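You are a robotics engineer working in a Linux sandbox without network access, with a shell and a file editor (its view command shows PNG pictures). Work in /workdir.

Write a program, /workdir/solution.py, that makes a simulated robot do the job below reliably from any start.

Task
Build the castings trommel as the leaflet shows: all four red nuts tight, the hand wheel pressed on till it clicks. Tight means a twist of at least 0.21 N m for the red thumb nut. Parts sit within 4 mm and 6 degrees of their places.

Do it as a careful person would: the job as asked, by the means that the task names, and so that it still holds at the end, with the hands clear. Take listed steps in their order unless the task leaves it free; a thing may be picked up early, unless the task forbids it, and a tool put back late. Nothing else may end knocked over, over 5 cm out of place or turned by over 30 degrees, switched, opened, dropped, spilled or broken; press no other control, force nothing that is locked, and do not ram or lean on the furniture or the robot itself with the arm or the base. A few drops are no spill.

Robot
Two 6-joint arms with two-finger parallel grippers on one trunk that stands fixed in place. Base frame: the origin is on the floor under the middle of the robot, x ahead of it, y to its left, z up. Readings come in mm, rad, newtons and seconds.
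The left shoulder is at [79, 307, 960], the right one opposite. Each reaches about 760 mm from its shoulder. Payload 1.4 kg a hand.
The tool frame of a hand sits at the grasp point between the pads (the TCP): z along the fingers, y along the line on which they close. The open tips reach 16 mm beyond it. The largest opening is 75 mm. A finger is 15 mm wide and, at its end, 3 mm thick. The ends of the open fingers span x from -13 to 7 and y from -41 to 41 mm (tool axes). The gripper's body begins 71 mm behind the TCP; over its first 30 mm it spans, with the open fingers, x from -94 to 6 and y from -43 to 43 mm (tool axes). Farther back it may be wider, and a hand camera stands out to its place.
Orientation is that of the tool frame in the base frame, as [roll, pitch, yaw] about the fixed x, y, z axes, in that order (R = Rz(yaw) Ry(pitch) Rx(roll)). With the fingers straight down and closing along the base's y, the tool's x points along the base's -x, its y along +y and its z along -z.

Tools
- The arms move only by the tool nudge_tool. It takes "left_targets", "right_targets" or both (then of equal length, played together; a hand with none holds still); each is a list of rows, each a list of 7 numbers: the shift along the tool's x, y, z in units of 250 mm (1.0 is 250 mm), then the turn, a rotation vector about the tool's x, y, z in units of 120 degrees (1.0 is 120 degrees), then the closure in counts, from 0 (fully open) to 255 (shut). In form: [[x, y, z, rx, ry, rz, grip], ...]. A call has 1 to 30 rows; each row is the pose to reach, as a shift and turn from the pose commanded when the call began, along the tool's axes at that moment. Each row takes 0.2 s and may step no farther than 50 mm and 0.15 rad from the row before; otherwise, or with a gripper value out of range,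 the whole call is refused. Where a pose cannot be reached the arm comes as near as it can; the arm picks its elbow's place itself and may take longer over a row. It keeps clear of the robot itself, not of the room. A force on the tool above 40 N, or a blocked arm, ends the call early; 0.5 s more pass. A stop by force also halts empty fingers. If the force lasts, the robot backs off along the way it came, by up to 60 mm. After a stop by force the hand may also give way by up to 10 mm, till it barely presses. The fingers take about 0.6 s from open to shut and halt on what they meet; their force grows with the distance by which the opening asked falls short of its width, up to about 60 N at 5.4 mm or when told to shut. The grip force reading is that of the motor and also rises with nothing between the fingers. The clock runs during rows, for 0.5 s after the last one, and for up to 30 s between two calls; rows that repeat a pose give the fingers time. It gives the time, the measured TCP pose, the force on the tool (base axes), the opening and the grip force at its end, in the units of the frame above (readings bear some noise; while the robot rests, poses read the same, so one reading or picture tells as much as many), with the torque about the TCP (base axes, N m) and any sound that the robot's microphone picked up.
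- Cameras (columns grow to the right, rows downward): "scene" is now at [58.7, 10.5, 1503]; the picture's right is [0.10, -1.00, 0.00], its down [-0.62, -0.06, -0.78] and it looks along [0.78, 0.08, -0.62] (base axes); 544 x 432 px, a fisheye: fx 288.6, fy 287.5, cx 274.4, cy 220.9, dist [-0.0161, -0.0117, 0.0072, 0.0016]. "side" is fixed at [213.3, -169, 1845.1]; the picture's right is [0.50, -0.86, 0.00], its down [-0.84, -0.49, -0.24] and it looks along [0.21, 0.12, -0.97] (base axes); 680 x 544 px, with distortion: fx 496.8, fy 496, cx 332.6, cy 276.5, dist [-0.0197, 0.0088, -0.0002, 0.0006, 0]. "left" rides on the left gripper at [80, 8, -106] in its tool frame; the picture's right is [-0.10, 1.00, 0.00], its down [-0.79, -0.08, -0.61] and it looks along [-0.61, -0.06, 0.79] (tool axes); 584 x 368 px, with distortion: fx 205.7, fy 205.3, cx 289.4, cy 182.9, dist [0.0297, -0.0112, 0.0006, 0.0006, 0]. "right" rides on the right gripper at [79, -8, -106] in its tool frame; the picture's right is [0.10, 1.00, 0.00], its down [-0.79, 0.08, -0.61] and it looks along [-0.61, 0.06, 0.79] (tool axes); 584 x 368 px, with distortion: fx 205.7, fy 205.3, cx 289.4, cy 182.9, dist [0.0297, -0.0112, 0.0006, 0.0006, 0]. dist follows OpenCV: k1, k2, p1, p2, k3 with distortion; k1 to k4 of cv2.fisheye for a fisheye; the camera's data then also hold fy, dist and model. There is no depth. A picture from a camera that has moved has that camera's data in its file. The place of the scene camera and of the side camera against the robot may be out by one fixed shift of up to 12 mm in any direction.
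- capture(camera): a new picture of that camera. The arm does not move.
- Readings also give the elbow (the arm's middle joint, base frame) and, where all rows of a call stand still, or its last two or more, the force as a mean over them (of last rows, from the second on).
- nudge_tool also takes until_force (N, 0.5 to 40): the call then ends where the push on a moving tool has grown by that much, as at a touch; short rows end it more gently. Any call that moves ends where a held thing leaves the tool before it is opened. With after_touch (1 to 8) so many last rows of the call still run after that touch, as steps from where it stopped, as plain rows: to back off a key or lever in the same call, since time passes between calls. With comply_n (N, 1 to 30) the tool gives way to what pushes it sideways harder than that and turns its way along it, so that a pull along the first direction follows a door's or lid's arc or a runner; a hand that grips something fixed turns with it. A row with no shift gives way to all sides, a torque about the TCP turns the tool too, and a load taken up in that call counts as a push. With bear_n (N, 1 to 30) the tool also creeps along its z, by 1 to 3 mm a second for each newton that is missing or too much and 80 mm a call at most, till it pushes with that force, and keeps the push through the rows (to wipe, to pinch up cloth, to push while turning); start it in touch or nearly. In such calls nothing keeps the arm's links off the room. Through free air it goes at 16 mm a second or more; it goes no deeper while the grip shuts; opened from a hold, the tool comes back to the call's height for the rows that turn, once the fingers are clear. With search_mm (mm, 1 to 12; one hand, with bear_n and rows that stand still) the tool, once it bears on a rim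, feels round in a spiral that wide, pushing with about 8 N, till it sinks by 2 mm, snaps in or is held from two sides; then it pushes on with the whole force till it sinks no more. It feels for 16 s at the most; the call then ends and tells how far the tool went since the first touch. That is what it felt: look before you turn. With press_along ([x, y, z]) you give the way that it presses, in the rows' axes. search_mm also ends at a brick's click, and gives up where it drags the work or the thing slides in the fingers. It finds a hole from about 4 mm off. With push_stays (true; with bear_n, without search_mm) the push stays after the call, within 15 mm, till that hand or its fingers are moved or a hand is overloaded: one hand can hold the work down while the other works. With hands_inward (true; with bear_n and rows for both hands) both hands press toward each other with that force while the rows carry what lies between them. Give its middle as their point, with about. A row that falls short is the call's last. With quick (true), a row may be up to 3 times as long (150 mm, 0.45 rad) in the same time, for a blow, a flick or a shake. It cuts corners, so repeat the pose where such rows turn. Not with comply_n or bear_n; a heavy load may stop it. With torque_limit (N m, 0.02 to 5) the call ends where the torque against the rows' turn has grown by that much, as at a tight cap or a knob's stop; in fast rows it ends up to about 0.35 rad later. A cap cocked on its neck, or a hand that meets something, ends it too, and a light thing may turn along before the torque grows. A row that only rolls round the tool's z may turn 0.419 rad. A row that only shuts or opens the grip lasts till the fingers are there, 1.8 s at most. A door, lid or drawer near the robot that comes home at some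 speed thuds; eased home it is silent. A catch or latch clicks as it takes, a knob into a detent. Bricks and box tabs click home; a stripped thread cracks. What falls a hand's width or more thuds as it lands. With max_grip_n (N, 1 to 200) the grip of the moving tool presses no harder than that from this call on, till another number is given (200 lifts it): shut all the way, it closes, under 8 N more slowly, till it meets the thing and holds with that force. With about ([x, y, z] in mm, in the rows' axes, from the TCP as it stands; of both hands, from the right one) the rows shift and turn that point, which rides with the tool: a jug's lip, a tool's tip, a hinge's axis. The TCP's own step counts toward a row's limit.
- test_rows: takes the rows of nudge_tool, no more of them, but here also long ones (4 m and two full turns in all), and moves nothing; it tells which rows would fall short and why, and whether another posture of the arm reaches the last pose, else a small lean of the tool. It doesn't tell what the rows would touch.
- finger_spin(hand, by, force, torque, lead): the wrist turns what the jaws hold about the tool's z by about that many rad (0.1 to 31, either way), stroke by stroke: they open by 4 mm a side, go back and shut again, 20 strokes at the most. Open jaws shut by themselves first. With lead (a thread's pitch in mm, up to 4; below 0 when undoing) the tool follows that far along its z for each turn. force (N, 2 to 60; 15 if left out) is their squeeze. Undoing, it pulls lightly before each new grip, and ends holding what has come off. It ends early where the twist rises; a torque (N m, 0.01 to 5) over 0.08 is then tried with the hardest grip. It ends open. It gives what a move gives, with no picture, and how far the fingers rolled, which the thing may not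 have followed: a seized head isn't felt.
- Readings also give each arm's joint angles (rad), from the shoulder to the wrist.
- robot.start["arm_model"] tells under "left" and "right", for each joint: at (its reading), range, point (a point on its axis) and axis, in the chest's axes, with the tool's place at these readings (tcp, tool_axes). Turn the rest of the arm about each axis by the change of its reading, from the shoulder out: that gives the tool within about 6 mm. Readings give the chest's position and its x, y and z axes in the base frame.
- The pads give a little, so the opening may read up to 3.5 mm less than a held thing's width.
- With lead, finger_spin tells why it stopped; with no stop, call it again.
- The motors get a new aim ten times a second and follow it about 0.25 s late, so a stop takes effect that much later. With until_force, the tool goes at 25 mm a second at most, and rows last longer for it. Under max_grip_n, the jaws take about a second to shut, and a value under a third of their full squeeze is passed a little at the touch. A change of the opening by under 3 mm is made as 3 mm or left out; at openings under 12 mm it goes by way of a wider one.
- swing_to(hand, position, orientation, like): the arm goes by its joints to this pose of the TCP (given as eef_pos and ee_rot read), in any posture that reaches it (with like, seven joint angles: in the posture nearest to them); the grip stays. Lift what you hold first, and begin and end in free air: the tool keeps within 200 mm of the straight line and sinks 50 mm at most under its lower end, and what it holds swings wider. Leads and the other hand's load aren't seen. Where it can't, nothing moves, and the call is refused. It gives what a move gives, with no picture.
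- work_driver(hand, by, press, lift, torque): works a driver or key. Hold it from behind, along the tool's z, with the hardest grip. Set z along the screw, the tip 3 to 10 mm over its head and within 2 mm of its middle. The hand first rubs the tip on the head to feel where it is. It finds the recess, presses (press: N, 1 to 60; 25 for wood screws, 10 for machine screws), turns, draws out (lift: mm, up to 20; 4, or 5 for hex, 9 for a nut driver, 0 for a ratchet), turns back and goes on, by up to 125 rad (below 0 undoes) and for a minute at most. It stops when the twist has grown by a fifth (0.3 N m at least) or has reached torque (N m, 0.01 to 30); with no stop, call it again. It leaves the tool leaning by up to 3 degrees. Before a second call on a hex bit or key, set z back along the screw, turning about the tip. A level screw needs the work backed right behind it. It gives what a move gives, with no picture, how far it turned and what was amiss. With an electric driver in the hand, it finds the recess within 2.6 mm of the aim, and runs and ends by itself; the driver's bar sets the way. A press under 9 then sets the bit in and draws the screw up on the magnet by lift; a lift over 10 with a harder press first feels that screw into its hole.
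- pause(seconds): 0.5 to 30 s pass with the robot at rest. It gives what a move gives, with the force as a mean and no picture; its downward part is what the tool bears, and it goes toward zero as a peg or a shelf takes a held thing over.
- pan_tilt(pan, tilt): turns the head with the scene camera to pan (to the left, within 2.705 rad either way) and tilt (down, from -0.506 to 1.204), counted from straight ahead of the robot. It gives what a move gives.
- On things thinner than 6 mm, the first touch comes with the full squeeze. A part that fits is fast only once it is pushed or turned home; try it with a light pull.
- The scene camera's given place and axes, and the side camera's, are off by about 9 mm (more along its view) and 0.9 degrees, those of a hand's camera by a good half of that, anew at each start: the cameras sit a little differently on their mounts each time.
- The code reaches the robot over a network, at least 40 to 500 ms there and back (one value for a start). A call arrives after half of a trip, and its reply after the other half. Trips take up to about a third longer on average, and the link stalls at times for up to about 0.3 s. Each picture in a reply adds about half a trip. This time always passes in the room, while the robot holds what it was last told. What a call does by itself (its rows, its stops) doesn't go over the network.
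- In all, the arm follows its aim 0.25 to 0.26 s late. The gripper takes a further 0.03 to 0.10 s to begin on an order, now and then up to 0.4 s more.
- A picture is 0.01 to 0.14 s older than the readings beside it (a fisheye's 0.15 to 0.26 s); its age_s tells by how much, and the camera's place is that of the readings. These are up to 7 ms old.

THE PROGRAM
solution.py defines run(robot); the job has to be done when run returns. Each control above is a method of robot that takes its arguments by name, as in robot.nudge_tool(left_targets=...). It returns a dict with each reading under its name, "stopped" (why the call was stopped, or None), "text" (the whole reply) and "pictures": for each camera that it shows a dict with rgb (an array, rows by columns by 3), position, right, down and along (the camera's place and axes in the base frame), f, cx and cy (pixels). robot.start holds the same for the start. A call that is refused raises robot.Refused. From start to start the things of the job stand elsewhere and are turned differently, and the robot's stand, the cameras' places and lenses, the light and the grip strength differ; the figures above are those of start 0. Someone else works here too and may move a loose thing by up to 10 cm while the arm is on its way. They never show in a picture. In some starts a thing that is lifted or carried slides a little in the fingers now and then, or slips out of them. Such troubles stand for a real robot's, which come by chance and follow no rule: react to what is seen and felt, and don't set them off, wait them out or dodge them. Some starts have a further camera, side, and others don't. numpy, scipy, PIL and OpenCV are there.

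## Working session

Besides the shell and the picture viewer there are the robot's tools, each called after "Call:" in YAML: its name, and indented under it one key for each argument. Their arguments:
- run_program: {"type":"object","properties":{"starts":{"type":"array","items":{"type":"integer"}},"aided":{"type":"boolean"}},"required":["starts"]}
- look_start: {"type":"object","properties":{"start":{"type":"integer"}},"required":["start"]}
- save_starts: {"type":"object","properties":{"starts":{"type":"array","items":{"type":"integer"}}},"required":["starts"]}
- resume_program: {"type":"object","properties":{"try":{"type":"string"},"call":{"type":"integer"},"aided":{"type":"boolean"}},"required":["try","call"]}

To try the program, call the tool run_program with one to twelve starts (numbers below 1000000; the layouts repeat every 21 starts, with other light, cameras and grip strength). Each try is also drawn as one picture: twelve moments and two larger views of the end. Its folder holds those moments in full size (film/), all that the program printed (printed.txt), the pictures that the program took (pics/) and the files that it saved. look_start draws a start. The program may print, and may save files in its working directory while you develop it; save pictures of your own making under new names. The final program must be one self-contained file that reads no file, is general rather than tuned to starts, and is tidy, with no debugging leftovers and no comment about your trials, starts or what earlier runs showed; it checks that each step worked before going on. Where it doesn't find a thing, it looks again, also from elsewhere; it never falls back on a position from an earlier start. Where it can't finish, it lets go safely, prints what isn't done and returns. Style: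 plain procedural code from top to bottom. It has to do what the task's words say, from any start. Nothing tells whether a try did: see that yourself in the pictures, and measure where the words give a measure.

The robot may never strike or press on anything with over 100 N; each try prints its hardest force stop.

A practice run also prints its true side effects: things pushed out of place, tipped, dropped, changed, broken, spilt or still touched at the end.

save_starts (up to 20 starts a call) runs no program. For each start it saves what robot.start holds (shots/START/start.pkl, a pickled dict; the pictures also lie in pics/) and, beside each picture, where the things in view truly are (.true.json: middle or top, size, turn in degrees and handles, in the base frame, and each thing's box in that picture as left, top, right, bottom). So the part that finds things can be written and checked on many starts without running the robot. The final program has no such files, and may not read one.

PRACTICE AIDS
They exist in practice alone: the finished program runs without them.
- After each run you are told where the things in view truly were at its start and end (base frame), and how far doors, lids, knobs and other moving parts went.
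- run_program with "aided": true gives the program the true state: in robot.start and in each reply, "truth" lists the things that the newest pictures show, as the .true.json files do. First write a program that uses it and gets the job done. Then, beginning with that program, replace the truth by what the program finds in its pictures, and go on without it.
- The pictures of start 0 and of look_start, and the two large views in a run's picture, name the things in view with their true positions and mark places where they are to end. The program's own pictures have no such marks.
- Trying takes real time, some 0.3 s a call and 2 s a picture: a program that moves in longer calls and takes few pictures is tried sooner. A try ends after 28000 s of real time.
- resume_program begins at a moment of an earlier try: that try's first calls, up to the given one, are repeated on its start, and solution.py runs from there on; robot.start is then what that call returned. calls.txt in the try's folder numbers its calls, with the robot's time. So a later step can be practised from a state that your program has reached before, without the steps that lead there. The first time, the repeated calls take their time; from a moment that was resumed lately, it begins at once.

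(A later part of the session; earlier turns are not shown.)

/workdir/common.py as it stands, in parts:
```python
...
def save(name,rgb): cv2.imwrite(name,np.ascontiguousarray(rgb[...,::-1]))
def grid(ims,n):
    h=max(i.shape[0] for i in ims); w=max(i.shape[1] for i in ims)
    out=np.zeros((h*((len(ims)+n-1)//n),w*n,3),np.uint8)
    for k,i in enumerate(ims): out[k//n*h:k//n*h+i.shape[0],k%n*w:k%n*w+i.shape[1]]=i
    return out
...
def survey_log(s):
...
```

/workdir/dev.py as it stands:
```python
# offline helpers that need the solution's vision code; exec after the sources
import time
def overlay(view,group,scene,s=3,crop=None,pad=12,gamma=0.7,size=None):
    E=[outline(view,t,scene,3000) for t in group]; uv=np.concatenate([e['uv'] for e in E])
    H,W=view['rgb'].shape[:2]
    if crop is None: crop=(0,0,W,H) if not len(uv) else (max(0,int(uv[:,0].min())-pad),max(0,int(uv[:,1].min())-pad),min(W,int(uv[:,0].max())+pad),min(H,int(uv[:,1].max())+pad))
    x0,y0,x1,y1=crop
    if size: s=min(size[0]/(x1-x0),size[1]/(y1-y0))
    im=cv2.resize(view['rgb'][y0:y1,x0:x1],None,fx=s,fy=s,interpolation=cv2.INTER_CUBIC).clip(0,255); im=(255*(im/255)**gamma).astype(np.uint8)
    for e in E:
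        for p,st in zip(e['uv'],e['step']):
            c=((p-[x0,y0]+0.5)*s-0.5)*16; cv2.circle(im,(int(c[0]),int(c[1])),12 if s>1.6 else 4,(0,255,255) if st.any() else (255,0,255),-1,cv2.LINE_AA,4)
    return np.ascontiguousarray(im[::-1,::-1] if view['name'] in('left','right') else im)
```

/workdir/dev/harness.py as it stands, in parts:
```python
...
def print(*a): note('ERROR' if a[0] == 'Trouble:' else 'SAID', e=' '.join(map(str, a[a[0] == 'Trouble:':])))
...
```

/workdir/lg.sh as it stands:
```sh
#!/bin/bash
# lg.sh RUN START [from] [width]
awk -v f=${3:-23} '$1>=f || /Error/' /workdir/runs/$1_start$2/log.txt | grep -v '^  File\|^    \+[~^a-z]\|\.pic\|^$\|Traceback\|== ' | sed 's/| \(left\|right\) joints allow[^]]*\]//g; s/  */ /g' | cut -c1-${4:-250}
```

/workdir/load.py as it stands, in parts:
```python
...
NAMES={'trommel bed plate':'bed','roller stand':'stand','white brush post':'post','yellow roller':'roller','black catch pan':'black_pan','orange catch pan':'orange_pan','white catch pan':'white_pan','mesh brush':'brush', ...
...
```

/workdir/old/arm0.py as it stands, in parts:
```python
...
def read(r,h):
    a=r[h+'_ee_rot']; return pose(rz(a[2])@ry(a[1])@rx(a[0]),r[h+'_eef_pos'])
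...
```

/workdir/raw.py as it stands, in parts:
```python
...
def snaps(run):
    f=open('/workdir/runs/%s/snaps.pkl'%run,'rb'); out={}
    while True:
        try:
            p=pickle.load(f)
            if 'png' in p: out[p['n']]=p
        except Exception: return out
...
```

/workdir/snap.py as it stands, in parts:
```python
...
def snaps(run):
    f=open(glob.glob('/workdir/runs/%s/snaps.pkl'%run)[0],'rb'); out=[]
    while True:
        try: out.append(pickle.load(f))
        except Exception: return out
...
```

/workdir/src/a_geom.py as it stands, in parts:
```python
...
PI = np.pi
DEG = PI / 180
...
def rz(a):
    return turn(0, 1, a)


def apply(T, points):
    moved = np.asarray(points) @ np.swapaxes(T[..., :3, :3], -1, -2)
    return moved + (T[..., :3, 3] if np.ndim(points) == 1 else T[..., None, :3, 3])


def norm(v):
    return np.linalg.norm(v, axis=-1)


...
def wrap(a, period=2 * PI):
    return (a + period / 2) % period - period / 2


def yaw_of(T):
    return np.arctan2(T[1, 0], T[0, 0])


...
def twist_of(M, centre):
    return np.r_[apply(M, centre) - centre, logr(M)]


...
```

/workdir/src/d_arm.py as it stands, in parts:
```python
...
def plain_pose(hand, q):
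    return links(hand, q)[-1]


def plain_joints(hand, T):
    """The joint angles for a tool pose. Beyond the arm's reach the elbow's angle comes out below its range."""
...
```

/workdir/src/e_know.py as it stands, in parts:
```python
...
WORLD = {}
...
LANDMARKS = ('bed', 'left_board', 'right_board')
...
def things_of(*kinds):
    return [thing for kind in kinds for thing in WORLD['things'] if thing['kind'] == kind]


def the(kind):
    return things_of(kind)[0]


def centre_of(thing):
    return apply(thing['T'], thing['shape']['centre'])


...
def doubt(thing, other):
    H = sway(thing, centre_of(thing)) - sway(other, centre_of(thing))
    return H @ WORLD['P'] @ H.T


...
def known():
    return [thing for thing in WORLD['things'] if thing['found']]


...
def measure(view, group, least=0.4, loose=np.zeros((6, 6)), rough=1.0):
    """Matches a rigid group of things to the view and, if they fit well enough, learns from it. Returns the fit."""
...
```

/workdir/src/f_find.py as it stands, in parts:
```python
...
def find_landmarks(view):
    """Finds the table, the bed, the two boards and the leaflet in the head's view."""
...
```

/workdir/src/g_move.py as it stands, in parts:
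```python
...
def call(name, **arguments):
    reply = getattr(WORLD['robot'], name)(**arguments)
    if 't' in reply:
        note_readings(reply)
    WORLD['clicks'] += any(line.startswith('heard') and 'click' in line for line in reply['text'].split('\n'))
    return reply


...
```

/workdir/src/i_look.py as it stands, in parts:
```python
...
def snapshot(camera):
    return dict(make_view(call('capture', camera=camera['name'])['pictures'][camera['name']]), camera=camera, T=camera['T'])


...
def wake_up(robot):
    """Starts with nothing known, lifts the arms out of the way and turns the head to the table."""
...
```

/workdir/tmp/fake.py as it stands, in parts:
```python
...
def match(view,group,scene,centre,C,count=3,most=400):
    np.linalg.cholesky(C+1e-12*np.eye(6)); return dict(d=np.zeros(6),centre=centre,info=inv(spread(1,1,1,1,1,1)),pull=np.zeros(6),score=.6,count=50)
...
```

View /workdir/tmp/v.png

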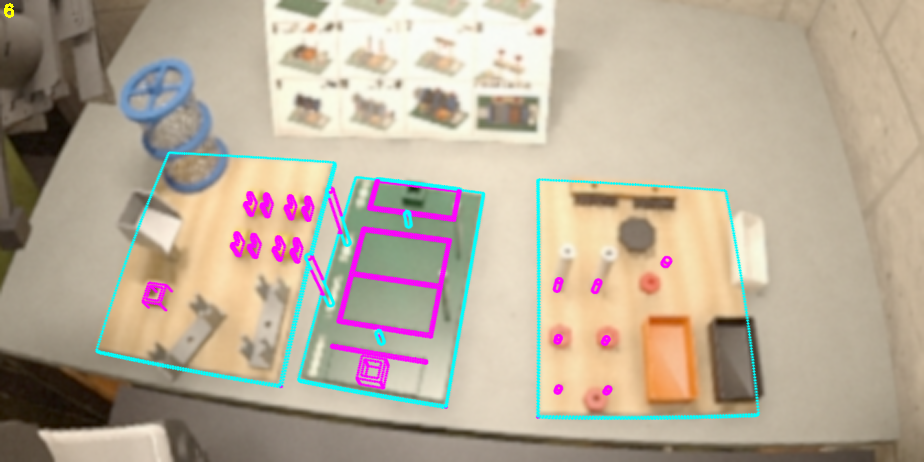

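```bash
cd /workdir && cat tmp/sv.py tmp/mk.py tmp/par.sh load.py | cut -c1-220 | head -70; ls -d runs/* | sed 's/runs.//; s/_start/:/' | tr '\n' ' '
```

```text
exec(open('/workdir/load.py').read())
KINDS=['table','leaflet','bed','left_board','right_board']
PARTS=['drum','orange_pan','black_pan','wheel','brush']+['roller']*4+['nut']*4+['post']*2+['white_pan','hopper','stand','stand']
def prep(s,upto=15,fresh=False):
    f='tmp/w%d.pkl'%s
    V,tr=survey_log(s)
    if os.path.exists(f) and not fresh:
        reset(); WORLD.update(pickle.load(open(f,'rb'))); return tr
    reset(); add_hands(V[0][2])
    for k in KINDS+PARTS: add_thing(k)
    v=make_view(V[0][1],'scene'); cam=v['camera']=add_camera('scene',v['given'],spread(7,7,10,.6,.6,.6))
    find_landmarks(v)
    for t in things_of(*LANDMARKS): measure(v,[t],0.25,rough=2)
    H={h['name']:h for h in WORLD['hands']}; N=[]
    for c,p,r in V[1:]:
        note_readings(r); H[c].setdefault('looks',0); globals()['call']=lambda *a,**k:dict(pictures={c:p}); w=look(H[c]['camera']); keep_view(w); w['anchor']=the(c+'_board'); w['local']=inv(w['anchor']['T'])@w['T']
    b=[t for t in tr if 'bed' in t['name']][0]
    0 and print(s,np.array(N),the('bed')['T'][:2,3]-b['centre'][:2],[h['errors'][:3] for h in H.values()])
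    v['T']=cam['T']
    for w in WORLD['views'][1:]: w['T']=w['anchor']['T']@w['local']
    front=the('table')['T'][0,3]
    for t in WORLD['things'][5:5+upto]:
        T=search_area(t)
        if T is not None:
            T,C,sc=examine(t['shape'],T,spread(2,2,1,2,2,2),WORLD['views']); suppose(t,T,C+spread(1,1,1,1,1,1),GROUND); t['results']=[(sc,)]
        else: find(t,WORLD['views'],(front+265,50,0),(275,670,PI))
    for w in WORLD['views']: w['slopes']={}
    pickle.dump(WORLD,open(f,'wb')); return tr
if __name__=='__main__' and len(sys.argv)>1 and sys.argv[0].endswith('sv.py'):
    for s in map(int,sys.argv[1:]): prep(s,fresh=True)
# rebuild cached worlds with every part found (for dry runs)
exec(open('/workdir/tmp/sv.py').read())
for s in map(int,sys.argv[1:]):
    tr=prep(s,0,True); cl=[clues(v) for v in WORLD['views']]; front=the('table')['T'][0,3]; out=[]
    b=[t for t in tr if 'bed' in t['name']][0]; off=np.r_[the('bed')['T'][:2,3]-b['centre'][:2],0]
    for t in WORLD['things']:
        if not (t['found'] or find_in_holder(t)):
            B=the('left_board' if t['kind'] in('drum','hopper','stand','roller') else 'right_board')['T']
            find(t,cl[:1] if s==0 and t['kind']=='drum' else cl,(front+250,B[1,3],0),(250,300,PI))
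            cs=[np.array(x['centre'])+off for x in tr if NAMES.get(x['name'])==t['kind']]
            P=apply(t['T'],t['shape']['corners']); c=(P.min(0)+P.max(0))/2
            e=min([min(norm(c-x),norm(centre_of(t)-x)) for x in cs]) if cs and t['kind']!='nut' else 0
            out.append('%s %s%s'%(t['kind'][:3],','.join('%.0f'%(100*x) for x in sorted([r[0] for r in t['results']])[::-1][:2]),' E%.0f'%e if e>9 else ''))
    print(s,'|'.join(out)); WORLD['views']=[]; pickle.dump(WORLD,open('tmp/d%d.pkl'%s,'wb'))
export OMP_NUM_THREADS=1 OPENBLAS_NUM_THREADS=1; (python3 $1 0 1 2 3 4 5 6 7 8 9 10 > tmp/o1.txt 2>&1 &  python3 $1 11 12 13 14 15 16 17 18 19 20 > tmp/o2.txt 2>&1; wait); cat tmp/o1.txt tmp/o2.txt
import sys,os,glob; sys.path.insert(0,'/workdir')
from common import *
for _f in sorted(glob.glob('/workdir/src/[a-z]_*.py')): exec(compile(open(_f).read(),_f,'exec'))
exec(open('/workdir/dev.py').read())
cv2.setNumThreads(1)
NAMES={'trommel bed plate':'bed','roller stand':'stand','white brush post':'post','yellow roller':'roller','black catch pan':'black_pan','orange catch pan':'orange_pan','white catch pan':'white_pan','mesh brush':'brush',
def reset():
    WORLD.clear(); WORLD.update(P=np.zeros((0,0)),blocks=[],things=[],hands=[],views=[],sweep=[],clicks=0)
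def true_T(t):
    k=NAMES[t['name']]; return at(*t['centre'])@rz(t['yaw']*DEG)@(ry(PI/2) if k=='roller' else np.eye(4))@at(*-SHAPES[k]['centre'][:2],-(70 if k=='bed' else SHAPES[k]['centre'][2]))
_mv=make_view
def make_view(p,name=None):
    v=_mv(p); v['given']=v['T']; v['name']=name; return v
def note(*a,**k): pass
003:12 004:33 005:33 006:33 007:0 007:1 007:10 007:11 007:2 007:3 007:4 007:5 007:6 007:7 007:8 007:9 008:12 008:13 008:14 008:15 008:16 008:17 008:18 008:19 008:20 009:12 009:33 009:54 009:75 009:96 010:117 010:12 010:138 010:159 010:16 010:33 010:37 010:54 010:58 010:75 010:96 011:117 011:138 011:159 011:180 011:201 011:222 011:243 011:264 011:33 011:54 011:75 011:96 012:117 012:138 012:180 012:201 012:243 012:33 012:54 012:75 013:10 013:117 013:15 013:18 013:180 013:19 013:201 013:33 013:54 013:7 013:75 013:8 
```

```bash
cd /workdir && ./lg.sh 013 15 0 170 | grep -v 'watch\|tall\|at grasp\|hover' | awk '/ drag now/{n++; if(n%4!=1) next} {print}'; echo; grep -h -B2 -A1 '!!' runs/013_start{7,8,18}/log.txt | sed 's/  */ /g; s/nudge_tool stopped=stopped//; s/the force on the tool passed its limit//' | cut -c1-130
```

```text
 23 47 found r=tab lea33 bed27 lef15 rig16 dru39 ora47 bla43 whe37 bru27 rol rol rol rol nut43 nut49 nut37 nut20 pos pos whi25 hop27 sta25 sta23 marks=[ 287.2 7. -0.3 491
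 23 47 plan stand hand=left cost=0.00 k=4 spot=False
 28 74 shut width=29.20 due=30
 36 94 drag option cost=0.50 gap=56.20 tilts=[50. 50.]
 47 121 drag now=[ 490.6 -59.4 -164.3] pull=9.45 F=[8.7 8.1] z=[-2.4 -0.2] w=[7. 7.]
 51 127 drag now=[ 478.3 -44.7 -151.8] pull=13.07 F=[11.7 11.1] z=[-2.8 -0. ] w=[7. 7.]
 55 133 drag now=[ 463.8 -25.3 -133.2] pull=15.85 F=[14.8 14.4] z=[-5.3 -0.2] w=[7.4 7.4]
 59 139 drag now=[ 449.6 -16.2 -102.6] pull=17.49 F=[15.6 16.4] z=[-5.1 -1.2] w=[7.4 7.4]
 68 153 dragged bed=[461.8 -19.6 -95.8] end=[462.2 -15.9 -90. ]
 68 153 drag option cost=0.00 gap=64.99 tilts=[40. 30.]
 80 178 drag now=[440.4 -13.4 -97.4] pull=10.16 F=[6.8 1.7] z=[-0.8 0.5] w=[7.4 7. ]
 84 183 drag now=[412.7 -14.7 -90.8] pull=12.64 F=[8. 3.6] z=[-0.4 0.6] w=[7.4 7. ]
 91 194 dragged bed=[414.7 -14.1 -92.4] end=[410. -15.9 -90. ]
 111 238 found r=tab lea33 bed23 lef16 rig15 dru39 ora44 bla45 whe43 bru30 rol rol rol rol nut44 nut43 nut33 nut21 pos pos whi25 hop26 sta25 sta13? marks=[ 286.5 4. -0.2 
 112 238 plan stand hand=left cost=0.56 k=5 spot=False
 117 266 shut width=28.90 due=30
 123 278 peck off=[-1.6 -2.2 -7.6]
 124 280 down off=[-2.4 -0.1 0.7]
 127 284 misfit stand found=True shift=[-1. -0.6 1.1] turn=0.15
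 130 290 plan stand hand=left cost=inf k=0 spot=False
 130 290 ERROR e=no grasp takes the stand to its place
 131 290 plan stand hand=left cost=inf k=0 spot=False
 131 290 ERROR e=no grasp takes the stand to its place
 132 290 plan stand hand=left cost=inf k=0 spot=False
 132 290 ERROR e=no grasp takes the stand to its place
RuntimeError: gave up

 39 102 .pic c=right f=bed:0.51(2.5) bed:0.51(0.4)
 41 107 at grasp miss=[ 1.7 0.8 -1.9]
 43 110 !! nudge_tool stopped=None text=left hand out of reach, approached as far as the arm can: row 5 (row 5: the arm can't take
 45 115 .pic c=left f=bed+:0.43(3.4) bed:0.53(2.8) bed:0.53(0.4)
--
 51 126 drag now=[477.1 20.5 -8.4] pull=11.70 F=[10. 10.1] z=[-0.8 -2. ] w=[7. 7.2]
 52 128 drag now=[472.8 19.7 -13.1] pull=12.80 F=[11. 11.1] z=[-1. -2.1] w=[7. 7.4]
 53 130 !!  in row 4 (right hand): the arm was blocked; the commanded pose is now the measured one text=left joints allow a turn a
 53 130 drag now=[468.3 19. -14.8] pull=14.59 F=[12. 12.2] z=[-0.2 -0.3] w=[7. 7.4]
 54 132 drag now=[466.8 16.7 -22.1] pull=15.22 F=[13.7 13.8] z=[-1.5 -2. ] w=[7.2 7.4]
 55 134 drag now=[463.9 14.9 -29.5] pull=15.83 F=[14.3 14.4] z=[-0.8 -2.9] w=[7. 7.4]
 56 136 !!  in row 5 (right hand): the arm was blocked; the commanded pose is now the measured one text=left joints allow a turn a
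 56 136 drag now=[461.5 11.4 -31.4] pull=17.78 F=[14.9 15. ] z=[-0.5 -0.3] w=[7. 7.2]
 57 140 !!  in row 14 (right hand): the arm was blocked; the commanded pose is now the measured one text=left joints allow a turn 
 57 140 drag now=[460.2 9.7 -37.2] pull=18.74 F=[16.8 16.7] z=[-0.4 -0.3] w=[7. 7.2]
 58 144 drag now=[458.6 7.1 -47.4] pull=18.63 F=[17.8 17.6] z=[-0.4 -4.6] w=[7. 7.4]
 59 146 !!  in row 5 (left hand):  at 40 N (the readings are from after the stop); the commanded pose is now the measured one text
 59 146 drag now=[459.5 6.9 -47.1] pull=20.76 F=[17.8 17.4] z=[-0.6 -0. ] w=[7.2 7.4]
 60 150 !!  in row 18 (right hand): the arm was blocked; the commanded pose is now the measured one text=left joints allow a turn 
 60 150 drag now=[458.1 6. -52.4] pull=21.70 F=[19.8 19.4] z=[-0.8 0.2] w=[7.2 7.4]
 61 155 !!  in row 16 (right hand): the arm was blocked; the commanded pose is now the measured one text=left joints allow a turn 
 61 155 drag now=[458.4 5.5 -60.5] pull=21.89 F=[20.7 20.3] z=[-1. 0.1] w=[7.2 7.2]
 62 159 !!  in row 16 (left hand): the arm was blocked; the commanded pose is now the measured one text=left joints allow a turn a
 62 159 drag now=[459.7 7.7 -69.4] pull=21.80 F=[20.9 20.4] z=[-1.3 0.4] w=[7.2 7.2]
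 63 163 !!  in row 15 (right hand): the arm was blocked; the commanded pose is now the measured one text=left joints allow a turn 
 63 163 drag now=[459.2 8.2 -77.4] pull=21.96 F=[20.8 20.3] z=[-1.9 0.3] w=[7.4 6.9]
 64 167 !!  in row 13 (right hand): the held thing left the tool; the commanded pose is now the measured one text=left joints allo
 64 167 drag now=[444.1 14. -95.1] pull=20.61 F=[21.1 20.2] z=[-1.9 -3.4] w=[7.4 0. ]
--
 61 150 drag now=[498.2 89.6 -0. ] pull=10.73 F=[8.9 9.2] z=[-0.7 -1.7] w=[7.2 7.2]
 62 152 drag now=[495.2 87.3 -3.8] pull=11.77 F=[ 9.9 10.3] z=[-0.6 -2.3] w=[7.2 7.2]
 63 154 !!  in row 4 (right hand): the arm was blocked; the commanded pose is now the measured one text=left joints allow a turn a
 63 154 drag now=[491. 85. -4.8] pull=13.41 F=[10.9 11.3] z=[ 0.2 -0.4] w=[7.5 7.2]
--
 69 166 drag now=[474.4 57.5 -44.1] pull=16.82 F=[15.2 15.2] z=[-0.2 -5.6] w=[7.5 7.2]
 70 167 drag now=[472. 53.7 -50.3] pull=17.59 F=[16. 15.8] z=[ 0.1 -5.3] w=[7.5 7.5]
 71 169 !!  in row 4 (left hand):  at 40 N (the readings are from after the stop); the commanded pose is now the measured one text
 71 169 drag now=[469.9 51.3 -51.1] pull=19.48 F=[16.8 16.4] z=[-0.8 -0.4] w=[7.2 7.5]
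 72 173 drag now=[468.8 51.6 -59.6] pull=19.56 F=[18.7 18.1] z=[ 0.6 -5.4] w=[7.2 7.2]
 73 174 !!  in row 3 (left hand):  at 40 N (the readings are from after the stop); the commanded pose is now the measured one text
 73 174 drag now=[468.6 49.9 -57.6] pull=21.88 F=[18.8 18.1] z=[-1.1 -0.1] w=[7.2 7.2]
 74 178 !!  in row 15 (left hand):  at 40 N (the readings are from after the stop); the commanded pose is now the measured one tex
 74 178 drag now=[469.7 49.6 -61.9] pull=22.76 F=[21.1 20.2] z=[-1. -0.1] w=[7.2 7.2]
 75 182 !!  in row 14 (left hand): the arm was blocked; the commanded pose is now the measured one text=left joints allow a turn a
 75 182 drag now=[472.8 55.8 -77.4] pull=20.98 F=[21.9 21. ] z=[0.1 0.5] w=[7.2 7.5]
 76 185 !!  in row 11 (left hand): the arm was blocked; the commanded pose is now the measured one text=left joints allow a turn a
 76 185 drag now=[477.9 57.7 -90.6] pull=19.66 F=[20.4 19. ] z=[-0. 1.1] w=[7.5 7.2]
--
 46 128 drag now=[ 495.7 136.2 -138.7] pull=19.32 F=[17.7 17.4] z=[-3.8 -0.1] w=[7.4 7.4]
 47 130 drag now=[ 492.9 141.7 -132.8] pull=20.21 F=[18.3 18.2] z=[-3.7 -0.6] w=[7.4 7.4]
 48 132 !!  in row 4 (left hand): the arm was blocked; the commanded pose is now the measured one text=left joints allow a turn ab
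 48 132 drag now=[ 490.7 144.5 -134.8] pull=22.87 F=[19. 19.2] z=[-0.9 -0.3] w=[7.4 7.4]
 49 137 !!  in row 20 (left hand): the arm was blocked; the commanded pose is now the measured one text=left joints allow a turn a
 49 137 drag now=[ 489.6 146. -129.7] pull=23.86 F=[21.5 21.8] z=[-0.1 -0.4] w=[7.4 7.4]
 50 142 !!  in row 18 (left hand): the arm was blocked; the commanded pose is now the measured one text=left joints allow a turn a
 50 142 drag now=[ 487.9 147.4 -121.9] pull=24.20 F=[22.3 22.8] z=[ 0.2 -0.2] w=[7.4 7.4]
 51 147 !!  in row 18 (left hand): the arm was blocked; the commanded pose is now the measured one text=left joints allow a turn a
 51 147 drag now=[ 490. 146.7 -110.7] pull=23.55 F=[22.5 23.2] z=[ 0.6 -0.3] w=[7.2 7.4]
 52 151 !!  in row 17 (left hand): the held thing left the tool; the commanded pose is now the measured one text=left joints allow
 52 151 drag now=[475. 144.6 -86.7] pull=20.49 F=[21.8 22.6] z=[-5.2 -0.2] w=[0. 7.2]
--
 72 192 drag now=[ 481.6 141.9 -101. ] pull=13.07 F=[8.2 3.3] z=[-0.2 0.3] w=[7.4 7.4]
 73 194 drag now=[ 477.6 141.9 -100.6] pull=14.27 F=[8.9 3.2] z=[-0.5 0.2] w=[7.6 7.4]
 74 196 !!  in row 3 (left hand): the arm was blocked; the commanded pose is now the measured one text=left joints allow a turn ab
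 74 196 drag now=[ 473.4 142.5 -100.2] pull=15.41 F=[9.8 3.1] z=[0. 0.3] w=[7.4 7.2]
 75 200 !!  in row 11 (left hand): the arm was blocked; the commanded pose is now the measured one text=left joints allow a turn a
 75 200 drag now=[463.4 143.7 -98.1] pull=15.61 F=[10.9 2.9] z=[-0.1 -0. ] w=[7.4 7.2]
--
 133 350 peck off=[-2.2 0.1 -0.1]
 134 357 rub off=[-2.3 -0.7 -7.8]
 135 359 !!  in row 4 (left hand):  at 40 N (the readings are from after the stop); the commanded pose is now the measured one tex
 136 360 down off=[-0.2 0.7 1.5]
```

```bash
cd /workdir && export OMP_NUM_THREADS=1 OPENBLAS_NUM_THREADS=1 && grep 'pic' runs/013_start15/log.txt | awk '$1>24 && $1<37 || $1>100' | cut -c1-150; python3 snap.py 013_start15 130 107 --k stand,left_board --s 1.6 --crop 0,60,330,330 --cols 2
```

```text
  25    67   .pic c=left f=fing+:0.90(1.9) left_:0.57(3.3) bed:0.42(2.4) stand:0.55(1.2)
  31    82   .pic c=left f=left_:0.37(3.8) stand:0.54(0.9)
  35    90   .pic c=left f=fing+:0.88(2.1) left_:0.43(3.4) stand:0.59(0.5)
 102   219   .pic c=right f=right:0.60(2.7) bed:0.56(3.5)
 105   226   .pic c=left f=fing+:0.92(0.3) left_:0.59(2.6) bed:0.58(0.7)
 107   230   .pic c=left f=left_:0.47(0.6) bed:0.60(2.4)
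 109   234   .pic c=left f=left_:0.50(2.0)
 111   238   .pic c=left f=left_:0.56(4.9) bed:0.54(2.5)
 112   238   .pic c=scene f=
 114   259   .pic c=left f=left_:0.50(2.0) bed:0.55(1.9) stand:0.49(0.8)
 120   271   .pic c=left f=bed:0.58(1.7) stand:0.64(0.4)
 122   274   .pic c=left f=bed:0.57(0.1)
 127   284   .pic c=left f=bed:0.55(0.6) stand:0.63(1.7)
 128   284   .pic c=scene f=
 130   290   .pic c=scene f=right:0.53(4.9) left_:0.50(0.9) bed:0.46(0.8)
 131   290   .pic c=scene f=
 132   290   .pic c=scene f=
```

View /workdir/tmp/v.png

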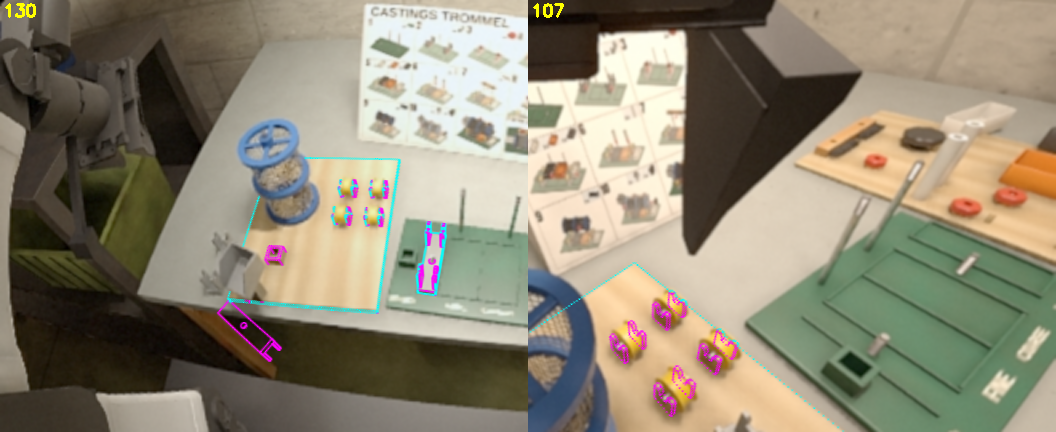

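```bash
cd /workdir && export OMP_NUM_THREADS=1 OPENBLAS_NUM_THREADS=1 && cat src/d_arm.py && cat > tmp/bl.py <<'E'
import sys; sys.argv=sys.argv[:1]; __name__='x'
exec(open('/workdir/snap.py').read())
np.set_printoptions(precision=0,suppress=True,linewidth=200)
for run,ns in (('013_start7',(50,52,54,55,58)),('013_start8',(62,68,69,70,72)),('013_start15',(55,58,59,60)),('013_start18',(44,46,47,72,73))):
    S={p['n']:p for p in snaps(run) if 'call' in p}
    for n in ns:
        p=S[n]; o=[]
        for k,nm in enumerate(('left','right')):
            h=dict(side=1-2*k,shoulder=np.array([60,300*(1-2*k),960.]))
            T=plain_pose(h,p['q'][k]); d=twist_of(p['aim'][k]@inv(T),T[:3,3])
            o+=['%3.0fmm %2.0fdeg'%(norm(d[:3]),norm(d[3:])/DEG),(plain_joints(h,p['aim'][k])-p['q'][k])/DEG,np.array(p['r'][nm+'_force']),'|']
        print(run[-2:],n,*o)
E
python3 tmp/bl.py
```

```text
# ---------------------------------------------------------------- the arms' kinematics

LOWEST = np.array([-2.58, -1.536, 0.035, -1.536, -1.536, -2.059])
HIGHEST = np.array([2.58, 2.059, 3.054, 1.536, 1.536, 2.059])
UPPER_ARM, FOREARM, ELBOW_BEND, WRIST = 264.0, np.hypot(60, 245), np.arctan2(60, 245), 74.0
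TCP = np.array([44.1, 0, 166.3])


def links(hand, q):
    """The frames of the six joints and of the tool, as the robot reckons them."""
    q = np.moveaxis(np.asarray(q, float), -1, 0)
    frames = [at(*hand['shoulder']) @ rz(q[0])]
    for step in (at(20) @ ry(q[1]), at(z=UPPER_ARM) @ ry(q[2]), at(-60, 0, 245) @ ry(q[3]), at(z=WRIST) @ rx(q[4]), rz(q[5]),
                 at(*TCP)):
        frames.append(frames[-1] @ step)
    return frames


def plain_pose(hand, q):
    return links(hand, q)[-1]


def plain_joints(hand, T):
    """The joint angles for a tool pose. Beyond the arm's reach the elbow's angle comes out below its range."""
    x, y, z = np.moveaxis(apply(T, -TCP) - hand['shoulder'], -1, 0)
    swing = np.arctan2(y, x)
    M = rz(-swing) @ T
    pitch = (np.arctan2(M[..., 0, 2], M[..., 2, 2]) + 1) % (2 * PI) - 1
    out, up = np.hypot(x, y) - 20 - WRIST * np.sin(pitch), z - WRIST * np.cos(pitch)
    c = (out ** 2 + up ** 2 - UPPER_ARM ** 2 - FOREARM ** 2) / (2 * UPPER_ARM * FOREARM)
    bend = np.arccos(np.clip(c, -1, 1))
    lean = np.arctan2(out, up) - np.arctan2(FOREARM * np.sin(bend), UPPER_ARM + FOREARM * np.cos(bend))
    elbow = np.where(c > 1, 1 - c, bend + ELBOW_BEND)
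    return np.stack([swing, lean, elbow, pitch - lean - elbow, -np.arcsin(np.clip(M[..., 1, 2], -1, 1)),
                     np.arctan2(M[..., 1, 0], M[..., 1, 1])], -1)


def jacobian(hand, q):
    frames = links(hand, q)
    axes = np.array([T[:3, k] for T, k in zip(frames, (2, 1, 1, 1, 0, 2))])
    return np.c_[np.cross(axes, frames[-1][:3, 3] - [T[:3, 3] for T in frames[:6]]), axes].T
t7 50  66mm 14deg [ 3.  0.  2.  6. -9.  0.] [  1. -14.  -1.] |  74mm 14deg [-4.  0.  0. 10.  7. -1.] [ 8. 14. -0.] |
t7 52  75mm 17deg [  4.   0.   1.   5. -12.   1.] [ -4. -12.  -0.] |  90mm 17deg [-4.  0.  1. 14.  7. -2.] [13. 18.  0.] |
t7 54  85mm 19deg [  5.   0.   2.   4. -15.   2.] [ -7. -16.   1.] | 108mm 21deg [-4.  1.  2. 17.  7. -2.] [15. 19.  0.] |
t7 55  82mm 19deg [  5.   0.   0.   1. -15.   3.] [ -9. -19.   1.] | 110mm 22deg [-3.  1.  3. 17.  6. -1.] [11. 16.  1.] |
t7 58  94mm 21deg [  6.   1.  -2.  -5. -16.   3.] [-19. -14.   8.] | 135mm 28deg [-2.  2.  4. 22.  2. -1.] [20. 17. -1.] |
t8 62  62mm 15deg [  3.  -0.   1.   6. -10.   1.] [  2. -12.  -2.] |  87mm 16deg [-4. -0.  2. 11.  7. -1.] [ 8. 18.  0.] |
t8 68  89mm 20deg [  5.   1.  -2.  -6. -15.   2.] [-19. -12.  15.] | 107mm 21deg [-2.  1.  4. 16.  2. -1.] [14. 16.  1.] |
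t8 69 100mm 22deg [  5.   1.  -3.  -8. -15.   2.] [-19. -12.  14.] | 111mm 22deg [-1.  1.  4. 17.  0. -1.] [17. 17.  1.] |
t8 70 109mm 24deg [  5.   1.  -4. -11. -15.   2.] [-21.  -9.   4.] | 118mm 23deg [-1.  1.  5. 17. -0. -0.] [19. 14. -1.] |
t8 72 125mm 27deg [  5.   0.  -5. -14. -15.   2.] [-32.  -6.  14.] | 138mm 27deg [-0.  1.  5. 20. -2.  1.] [21. 13. -0.] |
15 55 106mm 21deg [ 1.  1.  4. 16. -3.  1.] [ 17. -14.  -1.] |  82mm 18deg [-5.  0. -2. -5. 13. -2.] [-16.  11.  10.] |
15 58 110mm 21deg [-1.  1.  4. 16.  2. -0.] [15. -8.  0.] | 103mm 21deg [ -4.  -0.  -4. -12.  11.  -2.] [-7. 11. -7.] |
15 59 108mm 21deg [-2.  1.  4. 16.  4. -0.] [16. -4.  0.] | 115mm 23deg [ -4.  -1.  -5. -13.  10.  -2.] [-23.  -2.   3.] |
15 60 104mm 20deg [-2.  1.  4. 14.  5. -1.] [16. -3. -0.] | 121mm 23deg [ -3.  -2.  -5. -15.   9.  -2.] [-18.   0.   1.] |
18 44 120mm 25deg [  5.   1.   3.  18. -11.   1.] [ 14. -17.   0.] | 110mm 22deg [-6.  0.  1.  6. 16. -3.] [-9. 19.  1.] |
18 46 131mm 28deg [ 4.  1.  3. 22. -8.  1.] [ 18. -16.  -0.] | 117mm 23deg [-7.  0. -0. -0. 18. -3.] [-18.  10.   0.] |
18 47 140mm 30deg [ 3.  1.  4. 24. -8.  1.] [ 26. -16.  -1.] | 122mm 25deg [-8.  0. -1. -3. 18. -3.] [-28.  -1.  14.] |
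18 72  76mm 17deg [-1.  0.  3. 13. -0. -0.] [15. -2.  0.] |  32mm  7deg [ 1. -0.  0.  6. -2.  1.] [11.  6. -1.] |
18 73  82mm 17deg [-1. -0.  4. 13. -0. -0.] [14. -0.  1.] |  32mm  7deg [ 1. -0.  1.  6. -2.  0.] [9. 4. 1.] |
```

```bash
cd /workdir && export OMP_NUM_THREADS=1 OPENBLAS_NUM_THREADS=1 && nproc && cat dev.py | cut -c1-200 | grep -n 'def ' ; cat > tmp/rp.py <<'E'
# replay of recorded pictures: Replay(run) stands for the robot
exec(open('/workdir/load.py').read())
np.set_printoptions(precision=1,suppress=True,linewidth=200)
def records(run):
    f=open('/workdir/runs/%s/snaps.pkl'%run.replace(':','_start'),'rb'); out=[]
    while True:
        try: out.append(pickle.load(f))
        except Exception: return out
class Replay:
    class Refused(Exception): pass
    def __init__(s,run,first=0):
        s.P=[]; r=None; R=records(run)
        for p in R:
            if 'call' in p and 't' in p['r']: r=p['r']
            if 'png' in p and p['n']>=first: s.P.append((p,r))
        s.i=0; s.start=s.P[0][1]
        s.truth={(t['name'],tuple(np.round(t['centre']))):t for p,_ in s.P[:10] for t in (p.get('truth') or [])}.values()
    def move(s,**k): return dict(s.P[min(s.i,len(s.P)-1)][1],stopped=None,text='')
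    nudge_tool=pause=pan_tilt=move
    def capture(s,camera):
        p,r=s.P[s.i]; s.i+=1; assert p['name']==camera,(p['name'],camera,p['n'])
        return dict(r,pictures={camera:dict(p['pic'],rgb=cv2.imdecode(p['png'],1))})
def travel(hand,goal,opening=None): call('nudge_tool')
E
python3 - <<'E'
exec(open('/workdir/tmp/rp.py').read())
for r in ('007:5','008:18','009:96','010:16','011:222','012:33','013:19'):
    try: R=Replay(r); print(r,[(p['n'],p['name'][0]) for p,_ in R.P[:12]],len(R.truth))
    except Exception as e: print(r,repr(e))
import inspect
E
grep -A12 'def survey_log' dev.py | cut -c1-200
```

```text
1
3:def overlay(view,group,scene,s=3,crop=None,pad=12,gamma=0.7,size=None):
007:5 FileNotFoundError(2, 'No such file or directory')
008:18 FileNotFoundError(2, 'No such file or directory')
009:96 [(5, 's'), (7, 'r'), (9, 'r'), (11, 'r'), (13, 'r'), (16, 'l'), (18, 'l'), (20, 'l'), (22, 'l'), (24, 'l'), (30, 'l'), (32, 'l')] 16
010:16 [(5, 's'), (7, 'r'), (9, 'r'), (11, 'r'), (13, 'r'), (16, 'l'), (18, 'l'), (20, 'l'), (22, 'l'), (24, 'l'), (31, 'l'), (33, 'l')] 16
011:222 [(5, 's'), (7, 'r')] 16
012:33 [(5, 's'), (7, 'r'), (9, 'r'), (11, 'r'), (13, 'r'), (16, 'l'), (18, 'l'), (20, 'l'), (22, 'l'), (24, 'l'), (31, 'l'), (33, 'l')] 16
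013:19 [(5, 's'), (6, 's'), (8, 'r'), (10, 'r'), (12, 'r'), (14, 'r'), (17, 'l'), (19, 'l'), (21, 'l'), (23, 'l'), (26, 'r'), (29, 'r')] 16
```

```bash
cd /workdir && grep -A14 'def survey_log' common.py | cut -c1-200; ls runs/007_start5 | head; python3 - <<'E'
exec(open('/workdir/tmp/rp.py').read())
V,tr=survey_log(5); print([c for c,_,_ in V], list(V[0][2])[:5]); print(tr[0])
E
```

```text
def survey_log(s):
    L=pickle.load(open(glob.glob(f'/workdir/runs/00[78]_start{s}')[0]+'/log.pkl','rb')); out=[]; last=None; tr={}
    for e in L:
        n,k,r=e[:3]
        if 't' in r: last=r
        if n=='capture':
            out.append((k['camera'],r['pictures'][k['camera']],last))
            for t in r['truth']: tr[(t['name'],tuple(t['centre']))]=t
    return out,list(tr.values())
calls.txt
film
film.png
log.pkl
pics
printed.txt
solution.py
['scene', 'left', 'left', 'left', 'left', 'right', 'right', 'right', 'right'] ['stopped', 'text', 't', 'left_eef_pos', 'left_ee_rot']
{'name': 'trommel bed plate', 'centre': [480.0, 120.0, 810.0], 'size': [304.0, 184.0, 140.0], 'yaw': -90.0, 'tilt': 0, 'foot_top_z': [740.0, 880.0]}
```

```bash
cd /workdir && export OMP_NUM_THREADS=1 OPENBLAS_NUM_THREADS=1 && cat > tmp/rp.py <<'E'
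# replay of recorded survey pictures: Replay('013:19'[, first call]) stands for the robot
exec(open('/workdir/load.py').read())
np.set_printoptions(precision=1,suppress=True,linewidth=200)
def records(run):
    f=open('/workdir/runs/%s/snaps.pkl'%run.replace(':','_start'),'rb'); out=[]
    while True:
        try: out.append(pickle.load(f))
        except Exception: return out
class Replay:
    class Refused(Exception): pass
    def __init__(s,run):
        run,first=(run.split('@')+[0])[:2]; s.P=dict(scene=[],left=[],right=[])
        if ':' not in run: V,s.truth=survey_log(int(run))
        else:
            V=[]; tr={}
            for p in records(run):
                if 'call' in p and 't' in p['r']: r=p['r']
                if 'png' in p and p['n']>=int(first) and sum(v[0]!='scene' for v in V)<8:
                    V.append((p['name'],dict(p['pic'],rgb=cv2.imdecode(p['png'],1)),r)); tr.update({(t['name'],tuple(np.round(np.array(t['centre'])/5))):t for t in p.get('truth') or []})
            s.truth=list(tr.values())
        for c,p,r in V: s.P[c].append((p,r))
        s.start=s.now=V[0][2]
    def move(s,**k): return dict(s.now,stopped=None,text='')
    nudge_tool=pause=pan_tilt=move
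    def capture(s,camera):
        p,r=s.P[camera][-1] if camera=='scene' else s.P[camera].pop(0)
        return dict(s.now,text='',pictures={camera:p})
def travel(hand,goal,opening=None):
    R=WORLD['robot']; R.now=R.P[hand['name']][0][1]; call('nudge_tool')
def park(hand): pass
SETS=[str(k) for k in range(21)]+['013:%d'%k for k in (7,8,10,15,18,19,33,54,75,117,180,201)]+['010:37','010:58','010:96','010:138','010:159','012:243']
def errors(R):
    b=[t for t in R.truth if 'bed' in t['name']][0]; off=np.r_[the('bed')['T'][:2,3]-b['centre'][:2],0]; out=['bed %.0f %.0f %.0fd'%(*off[:2],wrap(yaw_of(the('bed')['T'])-b['yaw']*DEG)/DEG)]
    for t in WORLD['things'][3:]:
        cs=[np.array(x['centre'])+off for x in R.truth if NAMES.get(x['name'])==t['kind']]
        P=apply(t['T'],t['shape']['corners']); c=(P.min(0)+P.max(0))/2; k=2 if 'board' in t['kind'] else 3
        e=min([min(norm((c-x)[:k]),norm((centre_of(t)-x)[:k])) for x in cs]) if cs and t['kind']!='nut' else 0
        sc=max([r[0] for r in t.get('results') or [(1,)]])
        if e>9 or not t['found'] or sc<0.22 and 'board' not in t['kind']: out.append('%s s%.0f e%.0f%s'%(t['kind'][:5],100*sc,e,'?'*(not t['found'])))
    return ' | '.join(out)
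E
cat > tmp/flip.py <<'E'
exec(open('/workdir/tmp/rp.py').read())
import time
for run in sys.argv[1:]:
    R=Replay(run); WORLD.clear(); wake_up(R); view=snapshot(WORLD['head']); t0=time.time()
    ok=find_landmarks(view); sc=[measure(view,[t],0.25,rough=2)['score'] for t in things_of(*LANDMARKS)]
    bed=the('bed'); b=[t for t in R.truth if 'bed' in t['name']][0]; o=[]
    for hand in WORLD['hands'][::-1]:
        travel(hand,0); v=snapshot(hand['camera']); measure(v,hand['parts'][:2],0.5,rough=3); v['T']=hand['camera']['T']
        for a in (0,PI):
            t=dict(bed,T=bed['T']@rz(a)); o.append(match(v,[t],[t]+hand['parts'],centre_of(t),1.5*doubt(bed,hand['camera']))['score'])
    print(run,ok,'%4.0f'%(wrap(yaw_of(bed['T'])-b['yaw']*DEG)/DEG),np.rint(100*np.array(sc)),np.rint(100*np.array(o)),errors(R).split('| drum')[0],'%.0fs'%(time.time()-t0))
E
cat > tmp/par2.sh <<'E'
# par2.sh script args... : splits the args over two processes
export OMP_NUM_THREADS=1 OPENBLAS_NUM_THREADS=1; s=$1; shift
[ $# = 0 ] && set -- $(seq 0 20) 013:7 013:8 013:10 013:15 013:18 013:19 013:33 013:54 013:75 013:117 013:180 013:201 010:37 010:58 010:96 010:138 010:159 012:243
n=$(( ($#+1)/2 )); a=$(echo "$@" | cut -d' ' -f1-$n); b=$(echo "$@" | cut -s -d' ' -f$((n+1))-)
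(python3 $s $a > tmp/o1.txt 2>&1 & python3 $s $b > tmp/o2.txt 2>&1; wait); cat tmp/o1.txt tmp/o2.txt
E
time sh tmp/par2.sh tmp/flip.py
```

```text
0 True    0 [51. 48. 46.] [47. 38. 61. 55.] bed 5 12 0d  4s
1 True    0 [50. 51. 45.] [61. 47. 56. 45.] bed 7 -19 0d  4s
2 True   -1 [49. 46. 45.] [62. 52. 60. 47.] bed 2 -16 -1d  3s
3 True   -0 [51. 52. 49.] [50. 46. 48. 37.] bed 6 12 -0d  4s
4 True    1 [48. 51. 50.] [62. 48. 64. 47.] bed 8 2 1d  4s
5 True   -0 [49. 24. 47.] [59. 51. 57. 44.] bed 5 17 -0d  4s
6 True   -0 [50. 46. 43.] [55. 43. 61. 51.] bed -1 5 -0d  4s
7 True   -0 [43. 46. 35.] [59. 52. 50. 47.] bed -14 -8 -0d  4s
8 True   -0 [48. 47. 42.] [50. 39. 63. 60.] bed 14 -6 -0d  4s
9 True   -0 [45. 43. 54.] [60. 49. 62. 60.] bed 5 -12 -0d  4s
10 True   -0 [47. 45. 38.] [58. 55. 60. 48.] bed -14 -5 -0d  4s
11 True    0 [48. 49. 49.] [55. 48. 62. 56.] bed -2 2 0d  4s
12 True    0 [50. 51. 52.] [53. 48. 55. 48.] bed 18 -6 0d  5s
13 True    1 [52. 49. 53.] [65. 49. 59. 51.] bed 6 23 1d  4s
14 True    0 [50. 51. 43.] [59. 46. 61. 50.] bed -9 -4 0d  4s
15 True    0 [53. 45. 43.] [50. 46. 61. 48.] bed -14 9 0d  4s
16 True   -1 [47. 45. 40.] [61. 51. 59. 48.] bed 4 4 -1d  4s
17 True   -0 [47. 44. 48.] [57. 52. 56. 46.] bed 4 -10 -0d  4s
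18 True   -0 [44. 44. 47.] [59. 53. 54. 47.] bed 35 2 -0d  4s
19 True   -0 [47. 45. 41.] [54. 51. 47. 41.] bed -4 -9 -0d  4s
20 True   -1 [51. 47. 46.] [54. 40. 66. 49.] bed 25 20 -1d  4s
013:7 True   -0 [43. 46. 32.] [58. 48. 52. 48.] bed -14 -4 -0d  4s
013:8 True   -1 [47. 46. 43.] [51. 40. 65. 60.] bed 1 -15 -1d  4s
013:10 True    0 [46. 45. 40.] [58. 52. 61. 51.] bed -11 1 0d  4s
013:15 True    0 [51. 44. 45.] [58. 48. 61. 50.] bed -14 10 0d  4s
013:18 True   -0 [48. 44. 47.] [57. 50. 51. 45.] bed 18 18 -0d  4s
013:19 True  180 [29. 42. 46.] [50. 56. 39. 48.] bed -11 -12 180d  4s
013:33 True   -0 [50. 48. 50.] [62. 54. 60. 50.] bed 8 -14 -0d  4s
013:54 True   -0 [48. 43. 40.] [60. 52. 61. 53.] bed 3 -8 -0d  4s
013:75 True   -1 [50. 47. 45.] [53. 45. 60. 52.] bed 12 1 -1d  4s
013:117 True   -1 [49. 51. 51.] [61. 52. 53. 42.] bed 22 -15 -1d  4s
013:180 True   -0 [49. 48. 47.] [57. 49. 63. 53.] bed 16 6 -0d  4s
013:201 True    0 [48. 40. 36.] [54. 47. 59. 48.] bed -6 -16 0d  4s
010:37 True   -1 [49. 39. 42.] [58. 51. 58. 49.] bed -11 -1 -1d  4s
010:58 True    0 [52. 51. 52.] [63. 57. 60. 51.] bed -8 -5 0d  4s
010:96 True    0 [49. 53. 51.] [58. 50. 60. 51.] bed 13 -11 0d  4s
010:138 True   -2 [43. 34. 27.] [60. 51. 49. 42.] bed 8 8 -2d  4s
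010:159 True   -1 [48. 52. 52.] [57. 49. 61. 51.] bed 21 -2 -1d  4s
012:243 True   -1 [48. 50. 48.] [55. 46. 61. 52.] bed -3 -4 -1d  4s
real	1m19.551s
user	2m30.748s
sys	0m0.694s
```

```bash
cd /workdir && export OMP_NUM_THREADS=1 OPENBLAS_NUM_THREADS=1 && cat > tmp/v5.py <<'E'
exec(open('/workdir/tmp/rp.py').read())
ims=[]
for run in ('5','010:138'):
    R=Replay(run); WORLD.clear(); wake_up(R); view=snapshot(WORLD['head'])
    ok=find_landmarks(view); sc=[measure(view,[t],0.25,rough=2)['score'] for t in things_of(*LANDMARKS)]
    print(sc,[np.r_[t['T'][:3,3],yaw_of(t['T'])/DEG] for t in things_of(*LANDMARKS)],[(t['name'],t['centre'],t['yaw']) for t in R.truth if 'board' in t['name'] or 'bed' in t['name']])
    ims.append(overlay(view,things_of(*LANDMARKS),known(),2,(30,120,480,300)))
save('tmp/v.png',grid(ims,1))
E
python3 tmp/v5.py
```

```text
[np.float64(0.48863145900325355), np.float64(0.2373659609068696), np.float64(0.469948290927305)] [array([485.4, 136.9, 740. , -90.2]), array([ 494.2,  473.1,  740. , -104. ]), array([ 462.4, -178.3,  740. ,  -89.6])] [('trommel bed plate', [480.0, 120.0, 810.0], -90.0)]
[np.float64(0.4321839035182215), np.float64(0.3430390344971452), np.float64(0.2678350980671338)] [array([447. ,  78.6, 740. , -92.7]), array([425.5, 395.9, 740. , -93.1]), array([ 407. , -229.4,  740. ,  -90.9])] [('trommel bed plate', [439.0, 70.0, 810.0], -91.0)]
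```

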